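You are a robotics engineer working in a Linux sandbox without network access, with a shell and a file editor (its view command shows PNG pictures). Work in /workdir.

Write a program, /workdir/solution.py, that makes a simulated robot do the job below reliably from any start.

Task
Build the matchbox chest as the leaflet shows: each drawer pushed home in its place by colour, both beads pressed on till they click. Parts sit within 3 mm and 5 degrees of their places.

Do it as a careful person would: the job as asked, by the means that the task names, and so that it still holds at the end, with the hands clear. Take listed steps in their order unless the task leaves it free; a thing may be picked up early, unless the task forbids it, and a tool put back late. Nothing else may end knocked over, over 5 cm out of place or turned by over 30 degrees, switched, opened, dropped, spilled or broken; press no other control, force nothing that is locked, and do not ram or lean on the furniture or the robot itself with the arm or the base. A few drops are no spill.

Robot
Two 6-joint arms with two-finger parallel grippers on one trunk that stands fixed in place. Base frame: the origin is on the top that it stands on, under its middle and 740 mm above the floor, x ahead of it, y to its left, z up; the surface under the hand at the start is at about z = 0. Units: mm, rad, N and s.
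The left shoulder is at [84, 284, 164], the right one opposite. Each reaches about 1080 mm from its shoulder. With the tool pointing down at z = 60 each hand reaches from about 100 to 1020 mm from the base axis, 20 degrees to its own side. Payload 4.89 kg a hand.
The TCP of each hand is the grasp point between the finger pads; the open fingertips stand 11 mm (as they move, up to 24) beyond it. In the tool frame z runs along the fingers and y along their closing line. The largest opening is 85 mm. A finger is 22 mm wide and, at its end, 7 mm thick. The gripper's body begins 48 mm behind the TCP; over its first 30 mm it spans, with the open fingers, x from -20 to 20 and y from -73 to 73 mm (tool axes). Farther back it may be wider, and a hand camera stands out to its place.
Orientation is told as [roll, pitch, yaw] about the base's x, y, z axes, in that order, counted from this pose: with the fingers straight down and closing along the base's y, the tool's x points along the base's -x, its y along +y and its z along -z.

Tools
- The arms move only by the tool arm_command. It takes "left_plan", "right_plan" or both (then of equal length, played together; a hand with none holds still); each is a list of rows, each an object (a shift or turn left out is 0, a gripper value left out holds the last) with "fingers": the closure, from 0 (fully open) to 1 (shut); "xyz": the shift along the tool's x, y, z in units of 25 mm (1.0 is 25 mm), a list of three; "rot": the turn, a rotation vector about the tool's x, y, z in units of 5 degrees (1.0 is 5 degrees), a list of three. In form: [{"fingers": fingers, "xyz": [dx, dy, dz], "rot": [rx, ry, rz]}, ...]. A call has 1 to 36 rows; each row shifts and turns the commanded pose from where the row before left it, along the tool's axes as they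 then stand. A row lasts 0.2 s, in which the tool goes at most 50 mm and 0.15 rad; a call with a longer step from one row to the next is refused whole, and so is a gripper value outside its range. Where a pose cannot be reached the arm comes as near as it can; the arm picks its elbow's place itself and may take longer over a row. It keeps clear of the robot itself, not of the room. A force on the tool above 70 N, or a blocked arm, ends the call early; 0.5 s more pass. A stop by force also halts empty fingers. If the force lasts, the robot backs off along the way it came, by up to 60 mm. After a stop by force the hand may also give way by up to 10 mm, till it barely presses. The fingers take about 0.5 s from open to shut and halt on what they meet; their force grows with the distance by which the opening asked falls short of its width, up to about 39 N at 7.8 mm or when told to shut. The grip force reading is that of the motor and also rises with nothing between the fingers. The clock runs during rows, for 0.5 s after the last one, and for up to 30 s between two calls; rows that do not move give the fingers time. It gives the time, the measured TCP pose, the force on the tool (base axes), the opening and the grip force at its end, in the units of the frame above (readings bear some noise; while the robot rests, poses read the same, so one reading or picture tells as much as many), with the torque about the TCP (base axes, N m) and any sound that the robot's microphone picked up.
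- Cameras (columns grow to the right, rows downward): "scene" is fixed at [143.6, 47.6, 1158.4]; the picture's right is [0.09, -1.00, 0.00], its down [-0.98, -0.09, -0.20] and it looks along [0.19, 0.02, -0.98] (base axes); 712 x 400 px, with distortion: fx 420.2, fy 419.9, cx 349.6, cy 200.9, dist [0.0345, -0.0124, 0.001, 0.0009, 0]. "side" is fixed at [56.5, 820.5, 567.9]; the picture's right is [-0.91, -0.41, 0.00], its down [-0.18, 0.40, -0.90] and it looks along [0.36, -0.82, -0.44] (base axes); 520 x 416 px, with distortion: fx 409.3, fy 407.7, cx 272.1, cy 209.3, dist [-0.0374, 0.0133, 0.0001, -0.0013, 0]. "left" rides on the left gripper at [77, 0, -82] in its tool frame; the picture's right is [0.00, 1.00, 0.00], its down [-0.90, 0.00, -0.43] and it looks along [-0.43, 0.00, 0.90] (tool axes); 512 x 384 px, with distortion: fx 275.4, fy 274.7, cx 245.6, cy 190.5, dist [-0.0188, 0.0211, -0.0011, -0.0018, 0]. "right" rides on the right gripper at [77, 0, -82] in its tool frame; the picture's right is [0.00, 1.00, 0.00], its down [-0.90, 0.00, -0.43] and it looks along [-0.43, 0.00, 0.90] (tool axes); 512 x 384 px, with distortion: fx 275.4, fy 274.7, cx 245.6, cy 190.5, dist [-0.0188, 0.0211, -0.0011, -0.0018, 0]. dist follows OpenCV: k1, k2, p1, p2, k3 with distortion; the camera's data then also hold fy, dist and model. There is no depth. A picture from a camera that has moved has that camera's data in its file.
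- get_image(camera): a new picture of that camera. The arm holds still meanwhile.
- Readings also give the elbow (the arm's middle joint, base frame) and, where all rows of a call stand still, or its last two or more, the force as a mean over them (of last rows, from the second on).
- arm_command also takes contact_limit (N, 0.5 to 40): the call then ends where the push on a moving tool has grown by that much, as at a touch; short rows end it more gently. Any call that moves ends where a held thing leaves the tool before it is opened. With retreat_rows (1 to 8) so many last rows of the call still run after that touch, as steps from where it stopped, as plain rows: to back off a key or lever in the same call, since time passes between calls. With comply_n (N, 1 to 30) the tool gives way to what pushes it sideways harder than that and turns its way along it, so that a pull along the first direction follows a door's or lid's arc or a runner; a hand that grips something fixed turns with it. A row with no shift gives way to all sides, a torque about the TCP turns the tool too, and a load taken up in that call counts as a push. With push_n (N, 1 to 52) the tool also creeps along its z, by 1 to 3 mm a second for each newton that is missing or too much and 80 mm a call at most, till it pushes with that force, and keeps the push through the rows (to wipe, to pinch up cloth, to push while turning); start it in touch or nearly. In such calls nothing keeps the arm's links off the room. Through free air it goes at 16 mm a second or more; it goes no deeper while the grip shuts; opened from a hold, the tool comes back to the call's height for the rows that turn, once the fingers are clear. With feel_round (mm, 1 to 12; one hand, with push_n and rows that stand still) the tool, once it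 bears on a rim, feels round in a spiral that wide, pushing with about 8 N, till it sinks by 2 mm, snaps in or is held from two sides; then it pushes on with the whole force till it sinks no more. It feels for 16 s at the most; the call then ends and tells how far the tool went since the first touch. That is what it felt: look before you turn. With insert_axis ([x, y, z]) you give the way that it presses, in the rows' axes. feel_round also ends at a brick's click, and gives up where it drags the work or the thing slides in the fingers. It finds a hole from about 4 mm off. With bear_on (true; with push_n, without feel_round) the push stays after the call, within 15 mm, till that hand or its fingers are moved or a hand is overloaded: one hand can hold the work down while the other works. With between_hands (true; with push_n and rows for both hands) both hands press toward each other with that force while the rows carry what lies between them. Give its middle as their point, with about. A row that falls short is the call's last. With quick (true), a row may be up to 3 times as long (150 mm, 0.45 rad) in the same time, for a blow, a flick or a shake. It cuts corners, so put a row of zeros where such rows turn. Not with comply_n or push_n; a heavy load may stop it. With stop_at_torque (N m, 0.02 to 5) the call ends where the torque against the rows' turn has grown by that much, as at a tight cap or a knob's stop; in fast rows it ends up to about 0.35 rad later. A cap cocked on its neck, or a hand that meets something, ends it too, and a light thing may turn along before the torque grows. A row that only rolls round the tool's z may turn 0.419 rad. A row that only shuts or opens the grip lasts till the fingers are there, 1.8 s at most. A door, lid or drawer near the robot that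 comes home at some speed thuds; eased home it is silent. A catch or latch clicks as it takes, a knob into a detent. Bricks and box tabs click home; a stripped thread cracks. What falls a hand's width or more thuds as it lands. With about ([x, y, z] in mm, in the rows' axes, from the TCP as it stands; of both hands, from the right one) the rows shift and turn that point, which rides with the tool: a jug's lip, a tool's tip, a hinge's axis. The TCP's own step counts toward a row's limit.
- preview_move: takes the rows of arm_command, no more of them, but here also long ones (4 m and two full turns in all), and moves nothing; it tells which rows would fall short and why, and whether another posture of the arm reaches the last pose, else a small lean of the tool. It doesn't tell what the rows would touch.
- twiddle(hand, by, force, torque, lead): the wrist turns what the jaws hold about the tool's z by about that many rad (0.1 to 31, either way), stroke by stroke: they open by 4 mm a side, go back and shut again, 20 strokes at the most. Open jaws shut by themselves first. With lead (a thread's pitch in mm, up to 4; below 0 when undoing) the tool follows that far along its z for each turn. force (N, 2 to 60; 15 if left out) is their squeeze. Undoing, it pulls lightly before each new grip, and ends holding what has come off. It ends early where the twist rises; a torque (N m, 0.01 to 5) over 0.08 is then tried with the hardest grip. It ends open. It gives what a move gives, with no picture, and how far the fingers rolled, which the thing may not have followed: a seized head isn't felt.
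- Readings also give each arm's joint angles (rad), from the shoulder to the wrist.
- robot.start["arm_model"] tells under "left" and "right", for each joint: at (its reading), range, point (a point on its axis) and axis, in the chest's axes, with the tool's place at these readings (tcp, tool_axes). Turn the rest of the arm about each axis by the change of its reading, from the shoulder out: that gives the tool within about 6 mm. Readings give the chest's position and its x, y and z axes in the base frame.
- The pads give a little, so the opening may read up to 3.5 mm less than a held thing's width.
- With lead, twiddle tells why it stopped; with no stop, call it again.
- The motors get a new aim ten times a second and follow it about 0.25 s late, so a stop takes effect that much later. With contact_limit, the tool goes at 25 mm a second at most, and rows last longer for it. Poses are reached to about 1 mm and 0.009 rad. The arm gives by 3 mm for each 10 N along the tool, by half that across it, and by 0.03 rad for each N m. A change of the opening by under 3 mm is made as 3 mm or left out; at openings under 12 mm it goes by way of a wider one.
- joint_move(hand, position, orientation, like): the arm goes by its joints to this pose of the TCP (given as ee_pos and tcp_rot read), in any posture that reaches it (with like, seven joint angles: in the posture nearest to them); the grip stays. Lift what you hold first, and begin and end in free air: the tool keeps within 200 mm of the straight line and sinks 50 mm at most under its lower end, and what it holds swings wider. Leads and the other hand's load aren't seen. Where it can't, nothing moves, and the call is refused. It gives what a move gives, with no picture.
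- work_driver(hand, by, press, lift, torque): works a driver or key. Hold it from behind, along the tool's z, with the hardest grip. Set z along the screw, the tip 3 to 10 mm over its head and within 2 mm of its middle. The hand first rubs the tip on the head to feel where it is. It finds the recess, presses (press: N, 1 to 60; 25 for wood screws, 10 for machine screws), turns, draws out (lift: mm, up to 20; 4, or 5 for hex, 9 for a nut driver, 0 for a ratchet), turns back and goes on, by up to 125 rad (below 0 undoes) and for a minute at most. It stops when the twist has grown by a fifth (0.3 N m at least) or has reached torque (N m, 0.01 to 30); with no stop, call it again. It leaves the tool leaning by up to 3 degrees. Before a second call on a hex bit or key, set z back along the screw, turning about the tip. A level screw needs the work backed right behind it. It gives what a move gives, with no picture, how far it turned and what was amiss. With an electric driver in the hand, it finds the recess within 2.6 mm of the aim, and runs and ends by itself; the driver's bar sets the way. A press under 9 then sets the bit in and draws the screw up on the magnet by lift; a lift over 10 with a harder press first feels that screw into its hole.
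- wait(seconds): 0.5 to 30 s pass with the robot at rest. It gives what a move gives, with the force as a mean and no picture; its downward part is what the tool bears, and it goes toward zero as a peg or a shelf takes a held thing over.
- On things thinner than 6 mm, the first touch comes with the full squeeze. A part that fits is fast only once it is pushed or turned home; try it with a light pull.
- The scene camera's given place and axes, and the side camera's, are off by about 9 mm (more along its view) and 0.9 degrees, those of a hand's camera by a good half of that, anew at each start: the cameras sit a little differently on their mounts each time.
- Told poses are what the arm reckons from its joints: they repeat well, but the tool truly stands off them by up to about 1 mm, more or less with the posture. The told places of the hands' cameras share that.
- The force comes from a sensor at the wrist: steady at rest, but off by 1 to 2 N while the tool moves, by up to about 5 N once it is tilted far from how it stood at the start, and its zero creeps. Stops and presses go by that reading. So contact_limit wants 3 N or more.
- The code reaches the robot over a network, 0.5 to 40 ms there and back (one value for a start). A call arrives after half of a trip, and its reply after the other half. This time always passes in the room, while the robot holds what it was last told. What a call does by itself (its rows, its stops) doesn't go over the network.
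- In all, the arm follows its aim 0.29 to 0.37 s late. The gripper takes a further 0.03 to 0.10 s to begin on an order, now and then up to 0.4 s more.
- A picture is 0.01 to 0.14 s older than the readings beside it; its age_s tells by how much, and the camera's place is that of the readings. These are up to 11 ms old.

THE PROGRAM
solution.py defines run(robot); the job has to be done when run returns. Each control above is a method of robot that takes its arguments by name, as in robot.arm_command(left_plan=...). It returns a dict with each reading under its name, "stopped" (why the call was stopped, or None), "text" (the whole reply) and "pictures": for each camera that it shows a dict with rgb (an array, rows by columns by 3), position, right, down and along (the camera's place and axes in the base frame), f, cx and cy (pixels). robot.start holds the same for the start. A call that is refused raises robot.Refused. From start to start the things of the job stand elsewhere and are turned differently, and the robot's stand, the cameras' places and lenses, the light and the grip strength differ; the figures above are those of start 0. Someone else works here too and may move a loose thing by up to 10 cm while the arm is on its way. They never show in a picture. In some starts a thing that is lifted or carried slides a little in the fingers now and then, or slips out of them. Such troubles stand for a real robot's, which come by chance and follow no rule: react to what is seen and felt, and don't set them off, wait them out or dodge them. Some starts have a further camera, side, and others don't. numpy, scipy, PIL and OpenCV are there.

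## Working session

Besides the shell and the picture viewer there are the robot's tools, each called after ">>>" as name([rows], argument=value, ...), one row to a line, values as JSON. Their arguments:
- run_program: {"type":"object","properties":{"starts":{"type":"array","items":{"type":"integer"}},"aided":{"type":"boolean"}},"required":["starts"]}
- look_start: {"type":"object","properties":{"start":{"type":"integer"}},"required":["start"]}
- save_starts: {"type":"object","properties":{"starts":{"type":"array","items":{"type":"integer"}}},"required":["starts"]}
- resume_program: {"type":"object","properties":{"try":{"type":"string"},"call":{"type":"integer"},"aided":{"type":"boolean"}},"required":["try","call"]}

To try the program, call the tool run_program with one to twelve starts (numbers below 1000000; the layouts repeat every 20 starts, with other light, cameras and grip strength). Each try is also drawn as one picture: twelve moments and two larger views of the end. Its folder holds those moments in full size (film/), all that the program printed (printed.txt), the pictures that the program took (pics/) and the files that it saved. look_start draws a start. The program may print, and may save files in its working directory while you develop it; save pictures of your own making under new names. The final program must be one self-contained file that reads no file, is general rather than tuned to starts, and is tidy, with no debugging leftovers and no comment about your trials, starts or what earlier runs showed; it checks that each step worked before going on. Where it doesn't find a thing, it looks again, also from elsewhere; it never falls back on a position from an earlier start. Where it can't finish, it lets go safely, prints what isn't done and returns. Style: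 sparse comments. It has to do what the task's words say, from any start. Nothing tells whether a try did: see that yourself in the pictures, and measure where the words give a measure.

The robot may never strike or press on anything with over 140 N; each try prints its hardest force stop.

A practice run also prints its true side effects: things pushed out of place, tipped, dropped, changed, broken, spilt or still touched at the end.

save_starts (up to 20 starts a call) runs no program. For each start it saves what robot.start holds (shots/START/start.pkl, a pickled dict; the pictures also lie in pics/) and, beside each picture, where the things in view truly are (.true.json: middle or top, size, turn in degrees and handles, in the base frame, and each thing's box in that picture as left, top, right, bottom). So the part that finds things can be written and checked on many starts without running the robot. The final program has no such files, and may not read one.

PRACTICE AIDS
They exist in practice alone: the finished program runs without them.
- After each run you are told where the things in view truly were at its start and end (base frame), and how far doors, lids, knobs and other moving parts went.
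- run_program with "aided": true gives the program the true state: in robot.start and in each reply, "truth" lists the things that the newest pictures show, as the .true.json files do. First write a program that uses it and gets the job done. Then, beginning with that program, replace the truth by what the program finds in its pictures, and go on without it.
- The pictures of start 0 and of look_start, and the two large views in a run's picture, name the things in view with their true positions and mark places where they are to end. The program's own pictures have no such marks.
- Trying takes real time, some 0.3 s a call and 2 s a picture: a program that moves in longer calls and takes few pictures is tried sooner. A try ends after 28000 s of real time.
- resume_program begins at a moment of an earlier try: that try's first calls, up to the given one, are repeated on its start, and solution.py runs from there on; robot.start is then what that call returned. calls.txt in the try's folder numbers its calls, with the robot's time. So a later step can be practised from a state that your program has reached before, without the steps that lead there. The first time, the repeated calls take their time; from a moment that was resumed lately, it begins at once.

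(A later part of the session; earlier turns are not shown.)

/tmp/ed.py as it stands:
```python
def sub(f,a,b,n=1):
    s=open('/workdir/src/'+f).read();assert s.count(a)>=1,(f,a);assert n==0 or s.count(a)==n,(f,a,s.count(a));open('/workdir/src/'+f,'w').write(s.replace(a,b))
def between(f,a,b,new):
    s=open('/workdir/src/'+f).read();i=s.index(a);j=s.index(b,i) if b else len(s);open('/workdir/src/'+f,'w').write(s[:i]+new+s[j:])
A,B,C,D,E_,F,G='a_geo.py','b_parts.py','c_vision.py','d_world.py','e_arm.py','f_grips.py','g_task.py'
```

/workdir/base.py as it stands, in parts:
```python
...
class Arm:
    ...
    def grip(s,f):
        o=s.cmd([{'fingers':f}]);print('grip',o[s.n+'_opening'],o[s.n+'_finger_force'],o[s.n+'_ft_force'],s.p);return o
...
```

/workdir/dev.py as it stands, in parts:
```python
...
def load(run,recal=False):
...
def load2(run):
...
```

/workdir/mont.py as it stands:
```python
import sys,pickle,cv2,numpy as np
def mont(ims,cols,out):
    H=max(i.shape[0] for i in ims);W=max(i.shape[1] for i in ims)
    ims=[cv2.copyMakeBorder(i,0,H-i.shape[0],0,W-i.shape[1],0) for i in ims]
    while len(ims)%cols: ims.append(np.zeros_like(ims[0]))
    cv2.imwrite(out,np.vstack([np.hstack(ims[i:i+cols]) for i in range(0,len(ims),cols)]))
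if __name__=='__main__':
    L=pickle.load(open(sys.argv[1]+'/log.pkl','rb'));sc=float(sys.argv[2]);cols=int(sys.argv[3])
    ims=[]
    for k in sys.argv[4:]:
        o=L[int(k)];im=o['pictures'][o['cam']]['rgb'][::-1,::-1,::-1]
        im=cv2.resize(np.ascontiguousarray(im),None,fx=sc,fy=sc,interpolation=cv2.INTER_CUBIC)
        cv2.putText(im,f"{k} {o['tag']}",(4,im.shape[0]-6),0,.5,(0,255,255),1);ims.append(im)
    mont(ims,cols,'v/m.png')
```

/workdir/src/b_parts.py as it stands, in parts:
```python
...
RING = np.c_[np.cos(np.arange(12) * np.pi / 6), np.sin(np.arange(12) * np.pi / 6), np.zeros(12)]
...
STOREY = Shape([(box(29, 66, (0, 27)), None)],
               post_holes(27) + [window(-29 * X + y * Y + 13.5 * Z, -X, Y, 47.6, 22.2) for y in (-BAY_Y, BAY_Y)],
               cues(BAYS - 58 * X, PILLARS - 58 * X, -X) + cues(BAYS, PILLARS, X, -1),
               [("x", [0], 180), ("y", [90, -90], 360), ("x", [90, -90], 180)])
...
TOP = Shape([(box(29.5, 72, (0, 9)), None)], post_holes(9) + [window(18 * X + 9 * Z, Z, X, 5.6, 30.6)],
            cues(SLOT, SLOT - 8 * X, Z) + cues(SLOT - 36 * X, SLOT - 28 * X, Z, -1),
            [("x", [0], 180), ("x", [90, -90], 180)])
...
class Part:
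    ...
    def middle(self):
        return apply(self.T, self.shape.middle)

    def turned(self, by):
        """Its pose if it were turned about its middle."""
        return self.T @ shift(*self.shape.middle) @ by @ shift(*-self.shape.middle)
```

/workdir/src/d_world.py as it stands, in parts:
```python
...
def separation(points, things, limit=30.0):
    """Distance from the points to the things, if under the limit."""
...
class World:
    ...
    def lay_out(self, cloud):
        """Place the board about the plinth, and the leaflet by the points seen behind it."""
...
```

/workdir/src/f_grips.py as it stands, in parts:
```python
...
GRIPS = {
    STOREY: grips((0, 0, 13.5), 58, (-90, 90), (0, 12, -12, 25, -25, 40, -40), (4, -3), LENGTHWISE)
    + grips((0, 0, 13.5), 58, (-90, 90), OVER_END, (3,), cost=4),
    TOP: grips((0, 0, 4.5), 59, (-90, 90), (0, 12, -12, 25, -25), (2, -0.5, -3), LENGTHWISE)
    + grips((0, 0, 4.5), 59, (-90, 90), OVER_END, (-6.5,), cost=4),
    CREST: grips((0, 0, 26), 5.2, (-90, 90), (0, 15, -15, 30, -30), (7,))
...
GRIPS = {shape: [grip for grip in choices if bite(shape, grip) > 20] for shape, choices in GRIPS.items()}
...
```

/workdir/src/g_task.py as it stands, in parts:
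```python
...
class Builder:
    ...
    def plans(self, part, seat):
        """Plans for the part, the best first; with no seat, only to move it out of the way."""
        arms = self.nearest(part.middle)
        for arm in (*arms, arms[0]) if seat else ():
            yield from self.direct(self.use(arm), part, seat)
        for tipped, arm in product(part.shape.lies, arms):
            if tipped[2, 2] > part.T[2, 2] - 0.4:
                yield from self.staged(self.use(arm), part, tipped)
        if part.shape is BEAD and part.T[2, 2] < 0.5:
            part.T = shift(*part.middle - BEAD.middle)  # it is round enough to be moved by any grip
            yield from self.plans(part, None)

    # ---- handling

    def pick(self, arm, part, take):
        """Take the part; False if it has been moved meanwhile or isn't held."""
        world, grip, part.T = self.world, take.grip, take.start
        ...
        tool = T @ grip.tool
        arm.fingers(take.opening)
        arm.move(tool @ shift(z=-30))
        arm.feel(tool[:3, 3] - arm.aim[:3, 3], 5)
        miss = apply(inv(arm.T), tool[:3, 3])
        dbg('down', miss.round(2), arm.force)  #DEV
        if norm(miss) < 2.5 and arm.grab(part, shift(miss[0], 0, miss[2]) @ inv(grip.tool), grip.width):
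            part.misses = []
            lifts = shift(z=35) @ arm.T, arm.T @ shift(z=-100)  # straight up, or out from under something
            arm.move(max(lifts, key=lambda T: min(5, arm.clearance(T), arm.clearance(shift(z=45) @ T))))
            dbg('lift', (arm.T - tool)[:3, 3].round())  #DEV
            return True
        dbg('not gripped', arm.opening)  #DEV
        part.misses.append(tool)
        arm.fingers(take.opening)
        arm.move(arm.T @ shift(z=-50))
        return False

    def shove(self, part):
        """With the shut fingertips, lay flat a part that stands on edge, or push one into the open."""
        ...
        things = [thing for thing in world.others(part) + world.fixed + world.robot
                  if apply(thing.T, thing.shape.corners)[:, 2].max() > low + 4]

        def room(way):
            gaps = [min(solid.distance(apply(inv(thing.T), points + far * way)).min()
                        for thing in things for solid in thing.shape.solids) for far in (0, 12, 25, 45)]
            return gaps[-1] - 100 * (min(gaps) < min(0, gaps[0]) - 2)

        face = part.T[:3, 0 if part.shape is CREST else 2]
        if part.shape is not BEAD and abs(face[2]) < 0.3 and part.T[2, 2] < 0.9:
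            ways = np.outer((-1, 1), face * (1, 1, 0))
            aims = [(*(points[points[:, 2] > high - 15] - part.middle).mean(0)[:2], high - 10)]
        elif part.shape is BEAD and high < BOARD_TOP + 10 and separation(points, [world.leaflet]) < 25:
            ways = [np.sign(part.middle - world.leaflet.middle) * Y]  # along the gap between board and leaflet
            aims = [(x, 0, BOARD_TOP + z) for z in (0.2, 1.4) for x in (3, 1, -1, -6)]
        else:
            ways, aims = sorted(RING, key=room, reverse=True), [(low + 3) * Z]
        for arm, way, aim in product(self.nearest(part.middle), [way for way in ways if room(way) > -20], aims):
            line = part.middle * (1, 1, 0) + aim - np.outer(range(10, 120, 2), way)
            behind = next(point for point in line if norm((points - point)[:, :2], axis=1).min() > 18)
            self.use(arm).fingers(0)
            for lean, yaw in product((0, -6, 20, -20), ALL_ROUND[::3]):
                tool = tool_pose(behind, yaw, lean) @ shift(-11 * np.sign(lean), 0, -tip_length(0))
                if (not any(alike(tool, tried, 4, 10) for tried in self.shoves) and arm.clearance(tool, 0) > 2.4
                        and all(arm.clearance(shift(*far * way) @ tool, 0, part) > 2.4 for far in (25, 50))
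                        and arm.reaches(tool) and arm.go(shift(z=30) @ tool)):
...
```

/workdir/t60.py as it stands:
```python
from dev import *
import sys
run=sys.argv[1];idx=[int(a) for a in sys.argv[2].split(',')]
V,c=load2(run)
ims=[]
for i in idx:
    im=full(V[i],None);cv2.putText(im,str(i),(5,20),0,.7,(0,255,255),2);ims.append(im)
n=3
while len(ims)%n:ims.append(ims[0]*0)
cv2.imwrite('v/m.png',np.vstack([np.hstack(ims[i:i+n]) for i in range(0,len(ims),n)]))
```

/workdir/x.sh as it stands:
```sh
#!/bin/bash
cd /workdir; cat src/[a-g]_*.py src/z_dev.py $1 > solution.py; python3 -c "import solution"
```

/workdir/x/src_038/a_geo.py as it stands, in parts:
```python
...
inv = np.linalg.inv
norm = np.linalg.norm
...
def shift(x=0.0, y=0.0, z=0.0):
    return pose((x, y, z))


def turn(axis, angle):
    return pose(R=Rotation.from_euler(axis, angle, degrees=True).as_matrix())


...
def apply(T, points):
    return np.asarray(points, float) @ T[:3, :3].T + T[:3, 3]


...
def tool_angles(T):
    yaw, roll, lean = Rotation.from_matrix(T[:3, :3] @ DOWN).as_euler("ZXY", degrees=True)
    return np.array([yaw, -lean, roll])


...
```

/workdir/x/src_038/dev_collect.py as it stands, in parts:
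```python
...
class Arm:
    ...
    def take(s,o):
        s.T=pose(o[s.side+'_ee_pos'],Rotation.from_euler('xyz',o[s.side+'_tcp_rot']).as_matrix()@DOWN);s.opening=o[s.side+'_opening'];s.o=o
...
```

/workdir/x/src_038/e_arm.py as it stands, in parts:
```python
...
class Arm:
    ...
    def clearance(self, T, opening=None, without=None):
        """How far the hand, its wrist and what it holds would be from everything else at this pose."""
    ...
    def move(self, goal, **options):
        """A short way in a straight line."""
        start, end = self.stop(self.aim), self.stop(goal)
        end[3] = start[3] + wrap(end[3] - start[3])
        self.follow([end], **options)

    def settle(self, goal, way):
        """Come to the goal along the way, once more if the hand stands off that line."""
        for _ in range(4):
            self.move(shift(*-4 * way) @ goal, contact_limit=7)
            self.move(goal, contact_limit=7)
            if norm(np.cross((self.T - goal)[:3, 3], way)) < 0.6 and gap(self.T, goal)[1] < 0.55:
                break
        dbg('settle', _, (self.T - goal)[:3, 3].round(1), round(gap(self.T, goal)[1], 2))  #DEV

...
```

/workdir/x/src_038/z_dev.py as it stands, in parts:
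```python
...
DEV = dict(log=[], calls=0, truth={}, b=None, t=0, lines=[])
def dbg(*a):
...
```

View /workdir/v/m.png

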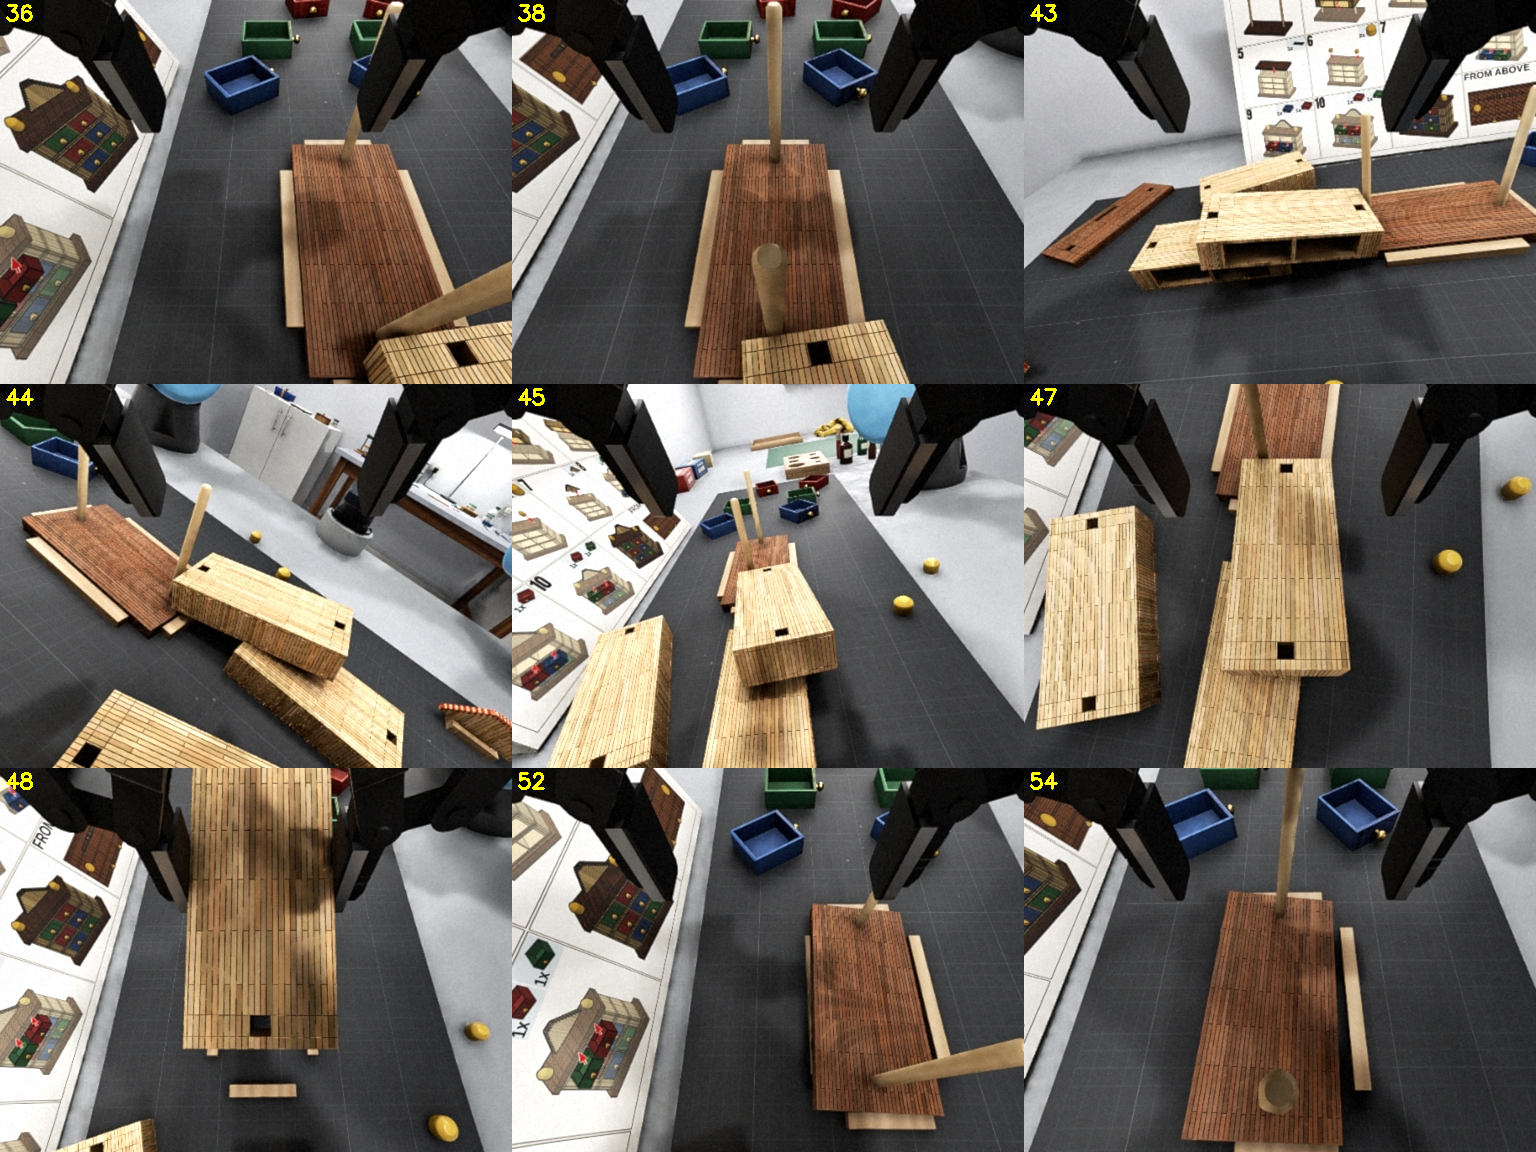

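```bash
cd /workdir && python3 t60.py 039_start3 39,43,44,45,50,52,54,55,67,68,75,76
```

```text
(no output)
```

View /workdir/v/m.png

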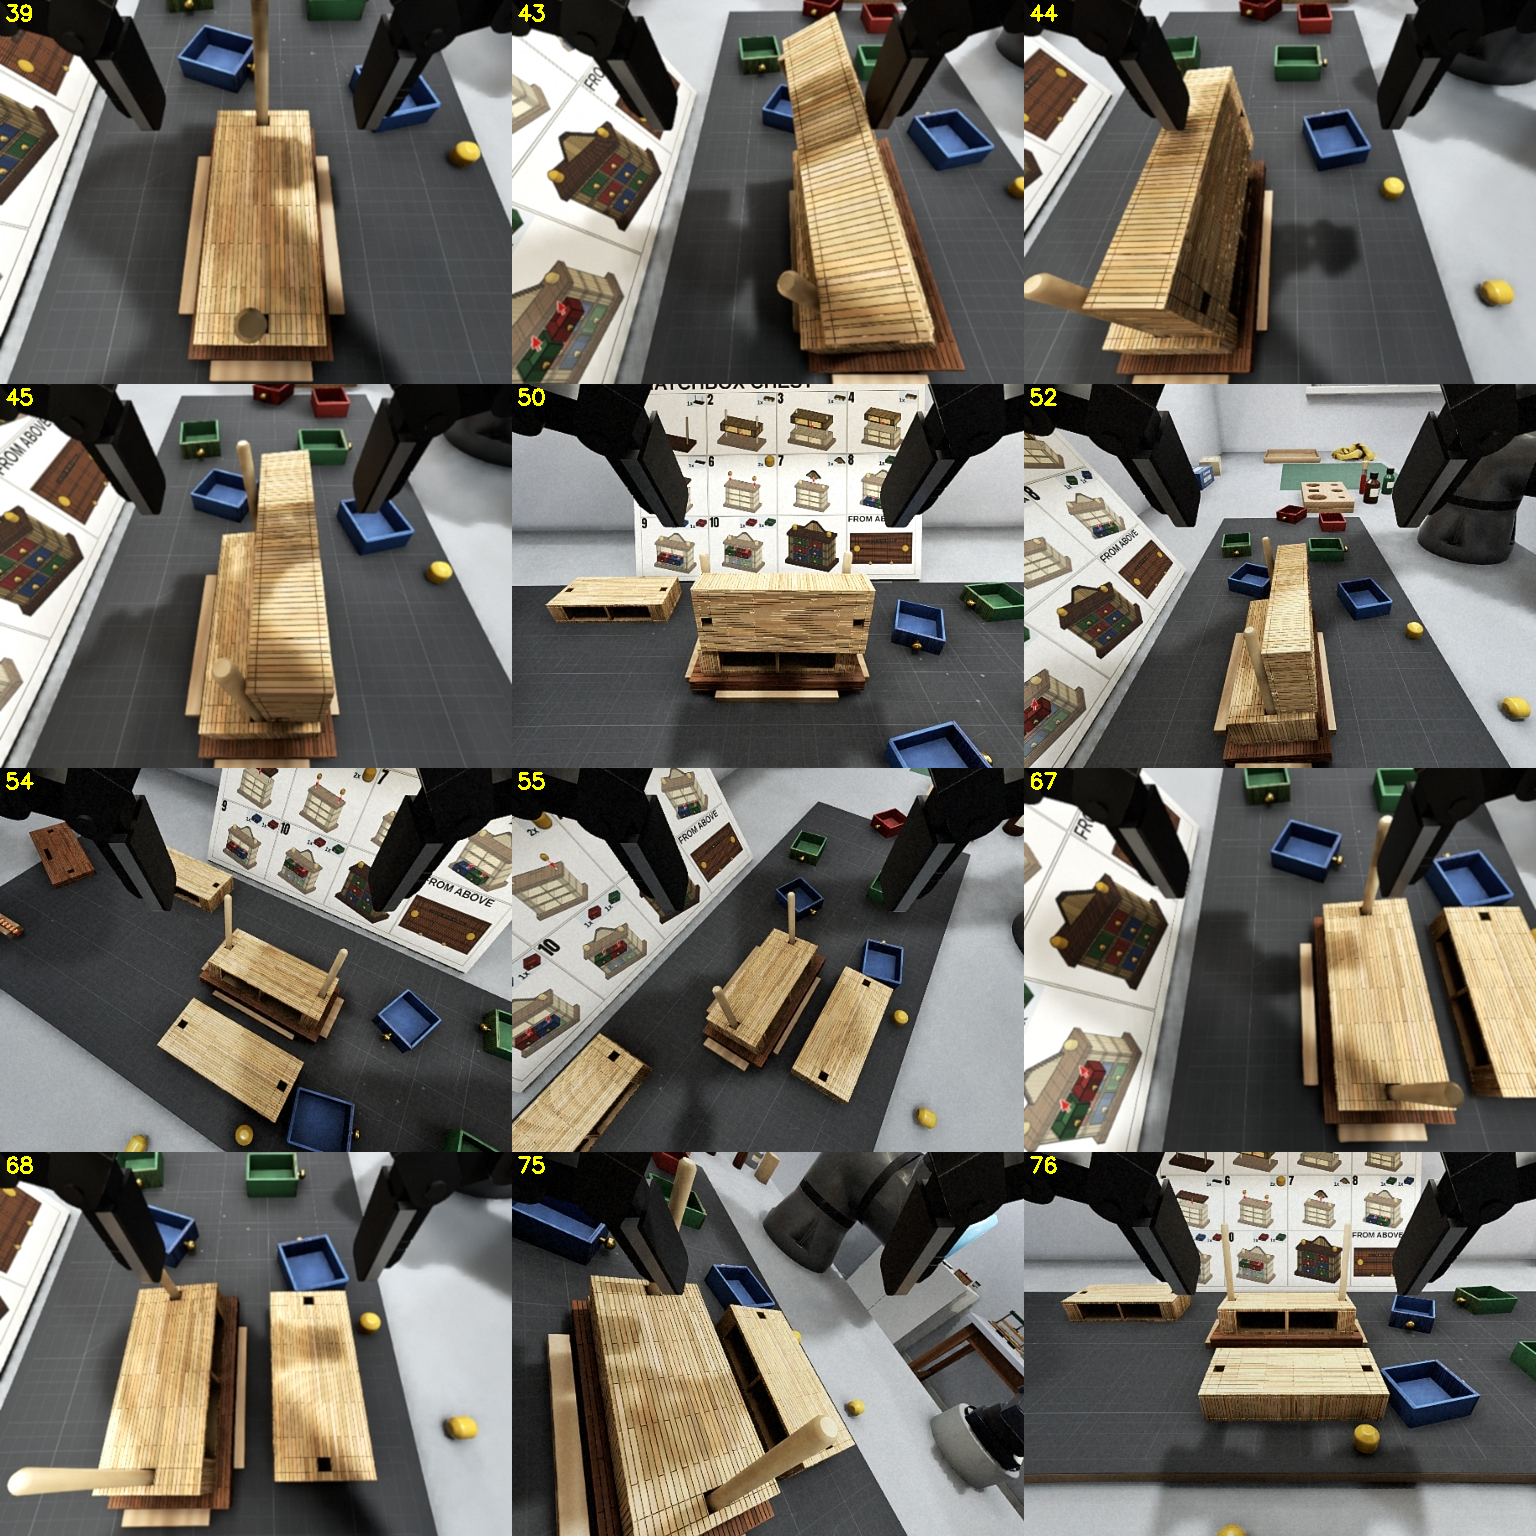

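```bash
cd /workdir && cp -r src x/src_039 && cat > e5.py <<'E'
from ed import *
sub(G,'''            lifts = shift(z=35) @ arm.T, arm.T @ shift(z=-100)  # straight up, or out from under something
            arm.move(max(lifts, key=lambda T: min(5, arm.clearance(T), arm.clearance(shift(z=45) @ T))))
''','''            arm.lift()
''')
sub(E_,'''    def settle(self, goal, way):''','''    def lift(self):
        """Raise what is held: straight up, or else away from what is beside it or out from under something."""
        def room(way):
            steps = [*np.outer(np.arange(14, norm(way), 10), way / norm(way)), way, way + 45 * Z]
            return min(2, *(self.clearance(shift(*step) @ self.T) for step in steps))

        self.move(shift(*max([35 * Z, *(35 * Z + 12 * RING), -100 * self.T[:3, 2]], key=room)) @ self.T)

    def settle(self, goal, way):''')
between(G,'''        def room(way):
            gaps = [min(solid''','''        face = part.T[:3, 0 if''','''        def apart(thing, moved):
            skin = apply(thing.T, thing.shape.skin)
            return min(separation(points + moved, [thing], 60), separation(skin - moved, [part], 60))

        def room(way):
            """Free space after the push; a loose part in the way counts -100, anything else -1000."""
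            gaps = np.array([[apart(thing, far * way) for far in (0, 12, 25, 45)] for thing in things])
            weights = [100 if thing in world.loose and not thing.placed else 1000 for thing in things]
            return gaps[:, -1].min() - (gaps.min(1) < np.minimum(0, gaps[:, 0]) - 2) @ weights

''')
sub(G,"if room(way) > -20]","if room(way) > -150]")
sub(G,'''            yield from self.plans(part, None)

''','''            yield from self.plans(part, None)
        elif part.shape in (STOREY, TOP) and part.T[2, 2] < -0.5:
            part.T = part.turned(turn("x", 180))  # into the open as it lies, to be turned over there
            yield from self.plans(part, None)

''')
sub(F,"(3,), cost=4)","(3,), cost=8)")
sub(F,"(-6.5,), cost=4)","(-6.5,), cost=8)")
E
cat ed.py; PYTHONPATH=. python3 e5.py && diff -r src x/src_039
```

```text
def sub(f,a,b,n=1):
    s=open('/workdir/src/'+f).read();assert s.count(a)>=1,(f,a);assert n==0 or s.count(a)==n,(f,a,s.count(a));open('/workdir/src/'+f,'w').write(s.replace(a,b))
def between(f,a,b,new):
    s=open('/workdir/src/'+f).read();i=s.index(a);j=s.index(b,i) if b else len(s);open('/workdir/src/'+f,'w').write(s[:i]+new+s[j:])
A,B,C,D,E_,F,G='a_geo.py','b_parts.py','c_vision.py','d_world.py','e_arm.py','f_grips.py','g_task.py'
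diff -r src/e_arm.py x/src_039/e_arm.py
217,224d216
<     def lift(self):
<         """Raise what is held: straight up, or else away from what is beside it or out from under something."""
<         def room(way):
<             steps = [*np.outer(np.arange(14, norm(way), 10), way / norm(way)), way, way + 45 * Z]
<             return min(2, *(self.clearance(shift(*step) @ self.T) for step in steps))
< 
<         self.move(shift(*max([35 * Z, *(35 * Z + 12 * RING), -100 * self.T[:3, 2]], key=room)) @ self.T)
< 
diff -r src/f_grips.py x/src_039/f_grips.py
62c62
<     + grips((0, 0, 13.5), 58, (-90, 90), OVER_END, (3,), cost=8),
---
>     + grips((0, 0, 13.5), 58, (-90, 90), OVER_END, (3,), cost=4),
64c64
<     + grips((0, 0, 4.5), 59, (-90, 90), OVER_END, (-6.5,), cost=8),
---
>     + grips((0, 0, 4.5), 59, (-90, 90), OVER_END, (-6.5,), cost=4),
diff -r src/g_task.py x/src_039/g_task.py
331,333d330
<         elif part.shape in (STOREY, TOP) and part.T[2, 2] < -0.5:
<             part.T = part.turned(turn("x", 180))  # into the open as it lies, to be turned over there
<             yield from self.plans(part, None)
365c362,363
<             arm.lift()
---
>             lifts = shift(z=35) @ arm.T, arm.T @ shift(z=-100)  # straight up, or out from under something
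>             arm.move(max(lifts, key=lambda T: min(5, arm.clearance(T), arm.clearance(shift(z=45) @ T))))
381,384d378
<         def apart(thing, moved):
<             skin = apply(thing.T, thing.shape.skin)
<             return min(separation(points + moved, [thing], 60), separation(skin - moved, [part], 60))
< 
386,389c380,382
<             """Free space after the push; a loose part in the way counts -100, anything else -1000."""
<             gaps = np.array([[apart(thing, far * way) for far in (0, 12, 25, 45)] for thing in things])
<             weights = [100 if thing in world.loose and not thing.placed else 1000 for thing in things]
<             return gaps[:, -1].min() - (gaps.min(1) < np.minimum(0, gaps[:, 0]) - 2) @ weights
---
>             gaps = [min(solid.distance(apply(inv(thing.T), points + far * way)).min()
>                         for thing in things for solid in thing.shape.solids) for far in (0, 12, 25, 45)]
>             return gaps[-1] - 100 * (min(gaps) < min(0, gaps[0]) - 2)
400c393
<         for arm, way, aim in product(self.nearest(part.middle), [way for way in ways if room(way) > -150], aims):
---
>         for arm, way, aim in product(self.nearest(part.middle), [way for way in ways if room(way) > -20], aims):
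```

```bash
cd /workdir && grep -l "preview_move" t*.py; cat t59.py 2>/dev/null | head -40; cat $(grep -l "preview_move" t*.py | tail -1) | head -50
```

```text
t9.py
from dev import *
from lay import things
class Stub:
    Refused=KeyError
    def __init__(s):s.start=pickle.load(open('shots/0/start.pkl','rb'))
    def preview_move(s,**k):return {'text':'ok'}
def builder(n):
    B=Builder(Stub());B.use=lambda a:a;W=B.world;ts=things(n)
    def T_of(t,sh):
        c=(sh.corners.min(0)+sh.corners.max(0))/2;T=shift(*t['centre'])@turn('z',t['yaw']+90)@shift(*-c)
        return T
    W.plinth.T=T_of([t for t in ts if 'plinth' in t['name']][0],PLINTH);W.lay_out(np.zeros((0,3)))
    W.leaflet=np.array([1,0,-.45,-(W.plinth.T[0,3]+150)])/norm([1,.45])
    for key,pool in(('storey',W.storeys),('top',[W.top]),('bead',W.beads),('crest',[W.crest]),('drawer',W.drawers)):
        for p,t in zip(pool,[t for t in ts if t['name'].endswith(key)]):
            p.T=T_of(t,p.shape)
            if key=='bead':p.T=W.rest(BEAD,np.array(t['centre'][:2]),turn('yz',(t['tilt'],t['yaw']*(t['tilt']>0))))
            elif t['tilt']>1:p.T=W.rest(p.shape,p.middle[:2],turn('z',t['yaw']+90))
    return B
if __name__=='__main__':
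  for n in range(int(sys.argv[1]),20,2):
    B=builder(n);W=B.world;out=[]
    for s in B.seats:
        for k in range(6):
            bl=B.blockers(s);p=min(bl or (p for p in s.pool if not p.placed),key=B.effort)
            if p.T is None:out.append(p.name+' MISSING');p.placed=True;break
            t0=time.time();pl=next(B.plans(p,s if p in s.pool and len(bl)<2 else None),None);dt=time.time()-t0
            if not pl:out.append(p.name+' NONE');break
            if pl.spot is not None or dt>3 or pl.take.grip.cost>3 and p.shape is not DRAWER:
                out.append(f"{s.name[:8]}:{p.name[:5]} {'BLOCK '*bool(bl)}{'STAGED '*(pl.spot is not None)}{pl.arm.side[0]} c{pl.take.grip.cost:.1f} l{tool_angles(pl.take.start@pl.take.grip.tool)[1]:.0f}"+(f" {dt:.0f}s" if dt>3 else ''))
            if pl.spot is None:break
            p.T=pl.spot
        s.part=p;p.T=s.home;p.placed=True
    print(n,' | '.join(out),flush=True)
```

```bash
cd /workdir && cat > t61.py <<'E'
from dev import *
class Stub:
    Refused=KeyError
    def __init__(s):s.start=pickle.load(open('shots/0/start.pkl','rb'))
    def preview_move(s,**k):return {'text':'ok'}
class Done(Exception):pass
def at(run,i):
    V,c=load2(run);v=V[i];B=Builder(Stub());B.use=lambda a:a;W=B.world
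    ck=pickle.load(open(sorted(glob.glob(f'runs/{run}*'))[0]+'/checks.pkl','rb'))[0]
    W.plinth.T=ck['board'];W.lay_out(ck['cloud'])
    for q,(T,pl) in zip([W.plinth]+W.loose,v.o['parts']):q.T,q.placed=T,pl
    for a in B.arms:
        a.T=a.aim=a.home;a.fingers=lambda o:None
        def go(T,a=a):print('  go',a.side,T[:3,3].round(),tool_angles(T).round());return True
        a.go=go
        def feel(way,l):
            print('  feel',way.round(1))
            if l==8:raise Done
        a.feel=feel
    return B,W,V
if __name__=='__main__':
  for run,i,k in (('039_start3',53,1),('039_start15',-1,None),('039_start3',78,1)):
    B,W,V=at(run,i)
    for p in W.storeys:
        if not p.placed and p.T is not None and abs(p.middle[1]+120)<50:
            print(run,p.middle.round(),p.T[:3,2].round(2));t=time.time()
            if i==78:
                p.T=p.T if p.T[2,2]<0 else p.turned(turn('x',180))
                pl=next(B.plans(p,B.seats[1]),None);print('  plan',pl and (pl.arm.side,pl.take.grip.cost,pl.spot[:3,3].round(),pl.spot[2,2].round()))
            try:B.shove(p)
            except Done:pass
            except Trouble as e:print(e)
            print(time.time()-t)
  B,W,V=at('039_start0',47);p=[p for p in W.storeys if p.middle[2]>40][0];a=B.left
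  g=GRIPS[STOREY][0];a.T=a.aim=p.T@g.tool;a.opening=58;a.held,a.hold=p,inv(g.tool);a.move=lambda T:print('lift',(T-a.T)[:3,3].round());t=time.time();a.lift();print(time.time()-t)
E
OMP_NUM_THREADS=1 python3 t61.py
```

```text
039_start3 [ 374. -125.   86.] [ 0.99 -0.03 -0.1 ]
  go right [ 410. -129.  161.] [-0. -0.  0.]
  feel [ -0.  -0. -30.]
  feel [-49.7   1.5   0. ]
0.06413674354553223
039_start15 [ 464. -111.   30.] [-0.14  0.   -0.99]
  go right [464. -25.  69.] [-45.  -0.   0.]
  feel [ -0.  -0. -30.]
  feel [ -0. -50.   0.]
1.0811097621917725
039_start3 [ 294. -127.   25.] [0. 0. 1.]
  plan ('right', 0.0, array([333.,  70.,  12.]), np.float64(1.0))
  go right [294. -43.  69.] [-0. -0.  0.]
  feel [ -0.  -0. -30.]
  feel [ -0. -50.   0.]
1.274491548538208
lift [10.  6. 35.]
0.1460435390472412
```

```bash
cd /workdir && cp x/drop2.py x/drop3.py && cat >> x/drop3.py <<'E'
_rfu = right_face_up
DEV['real'] = set()
def right_face_up(part, views, others):
    T = _rfu(part, views, others)
    if T[2, 2] < -0.5: DEV['real'].add(part)
    if part in DEV['real']: return T
    dbg('FAKE flip')
    part.T = T
    return part.turned(turn("x", 180))
E
./x.sh x/drop3.py
```

```text
(no output)
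```

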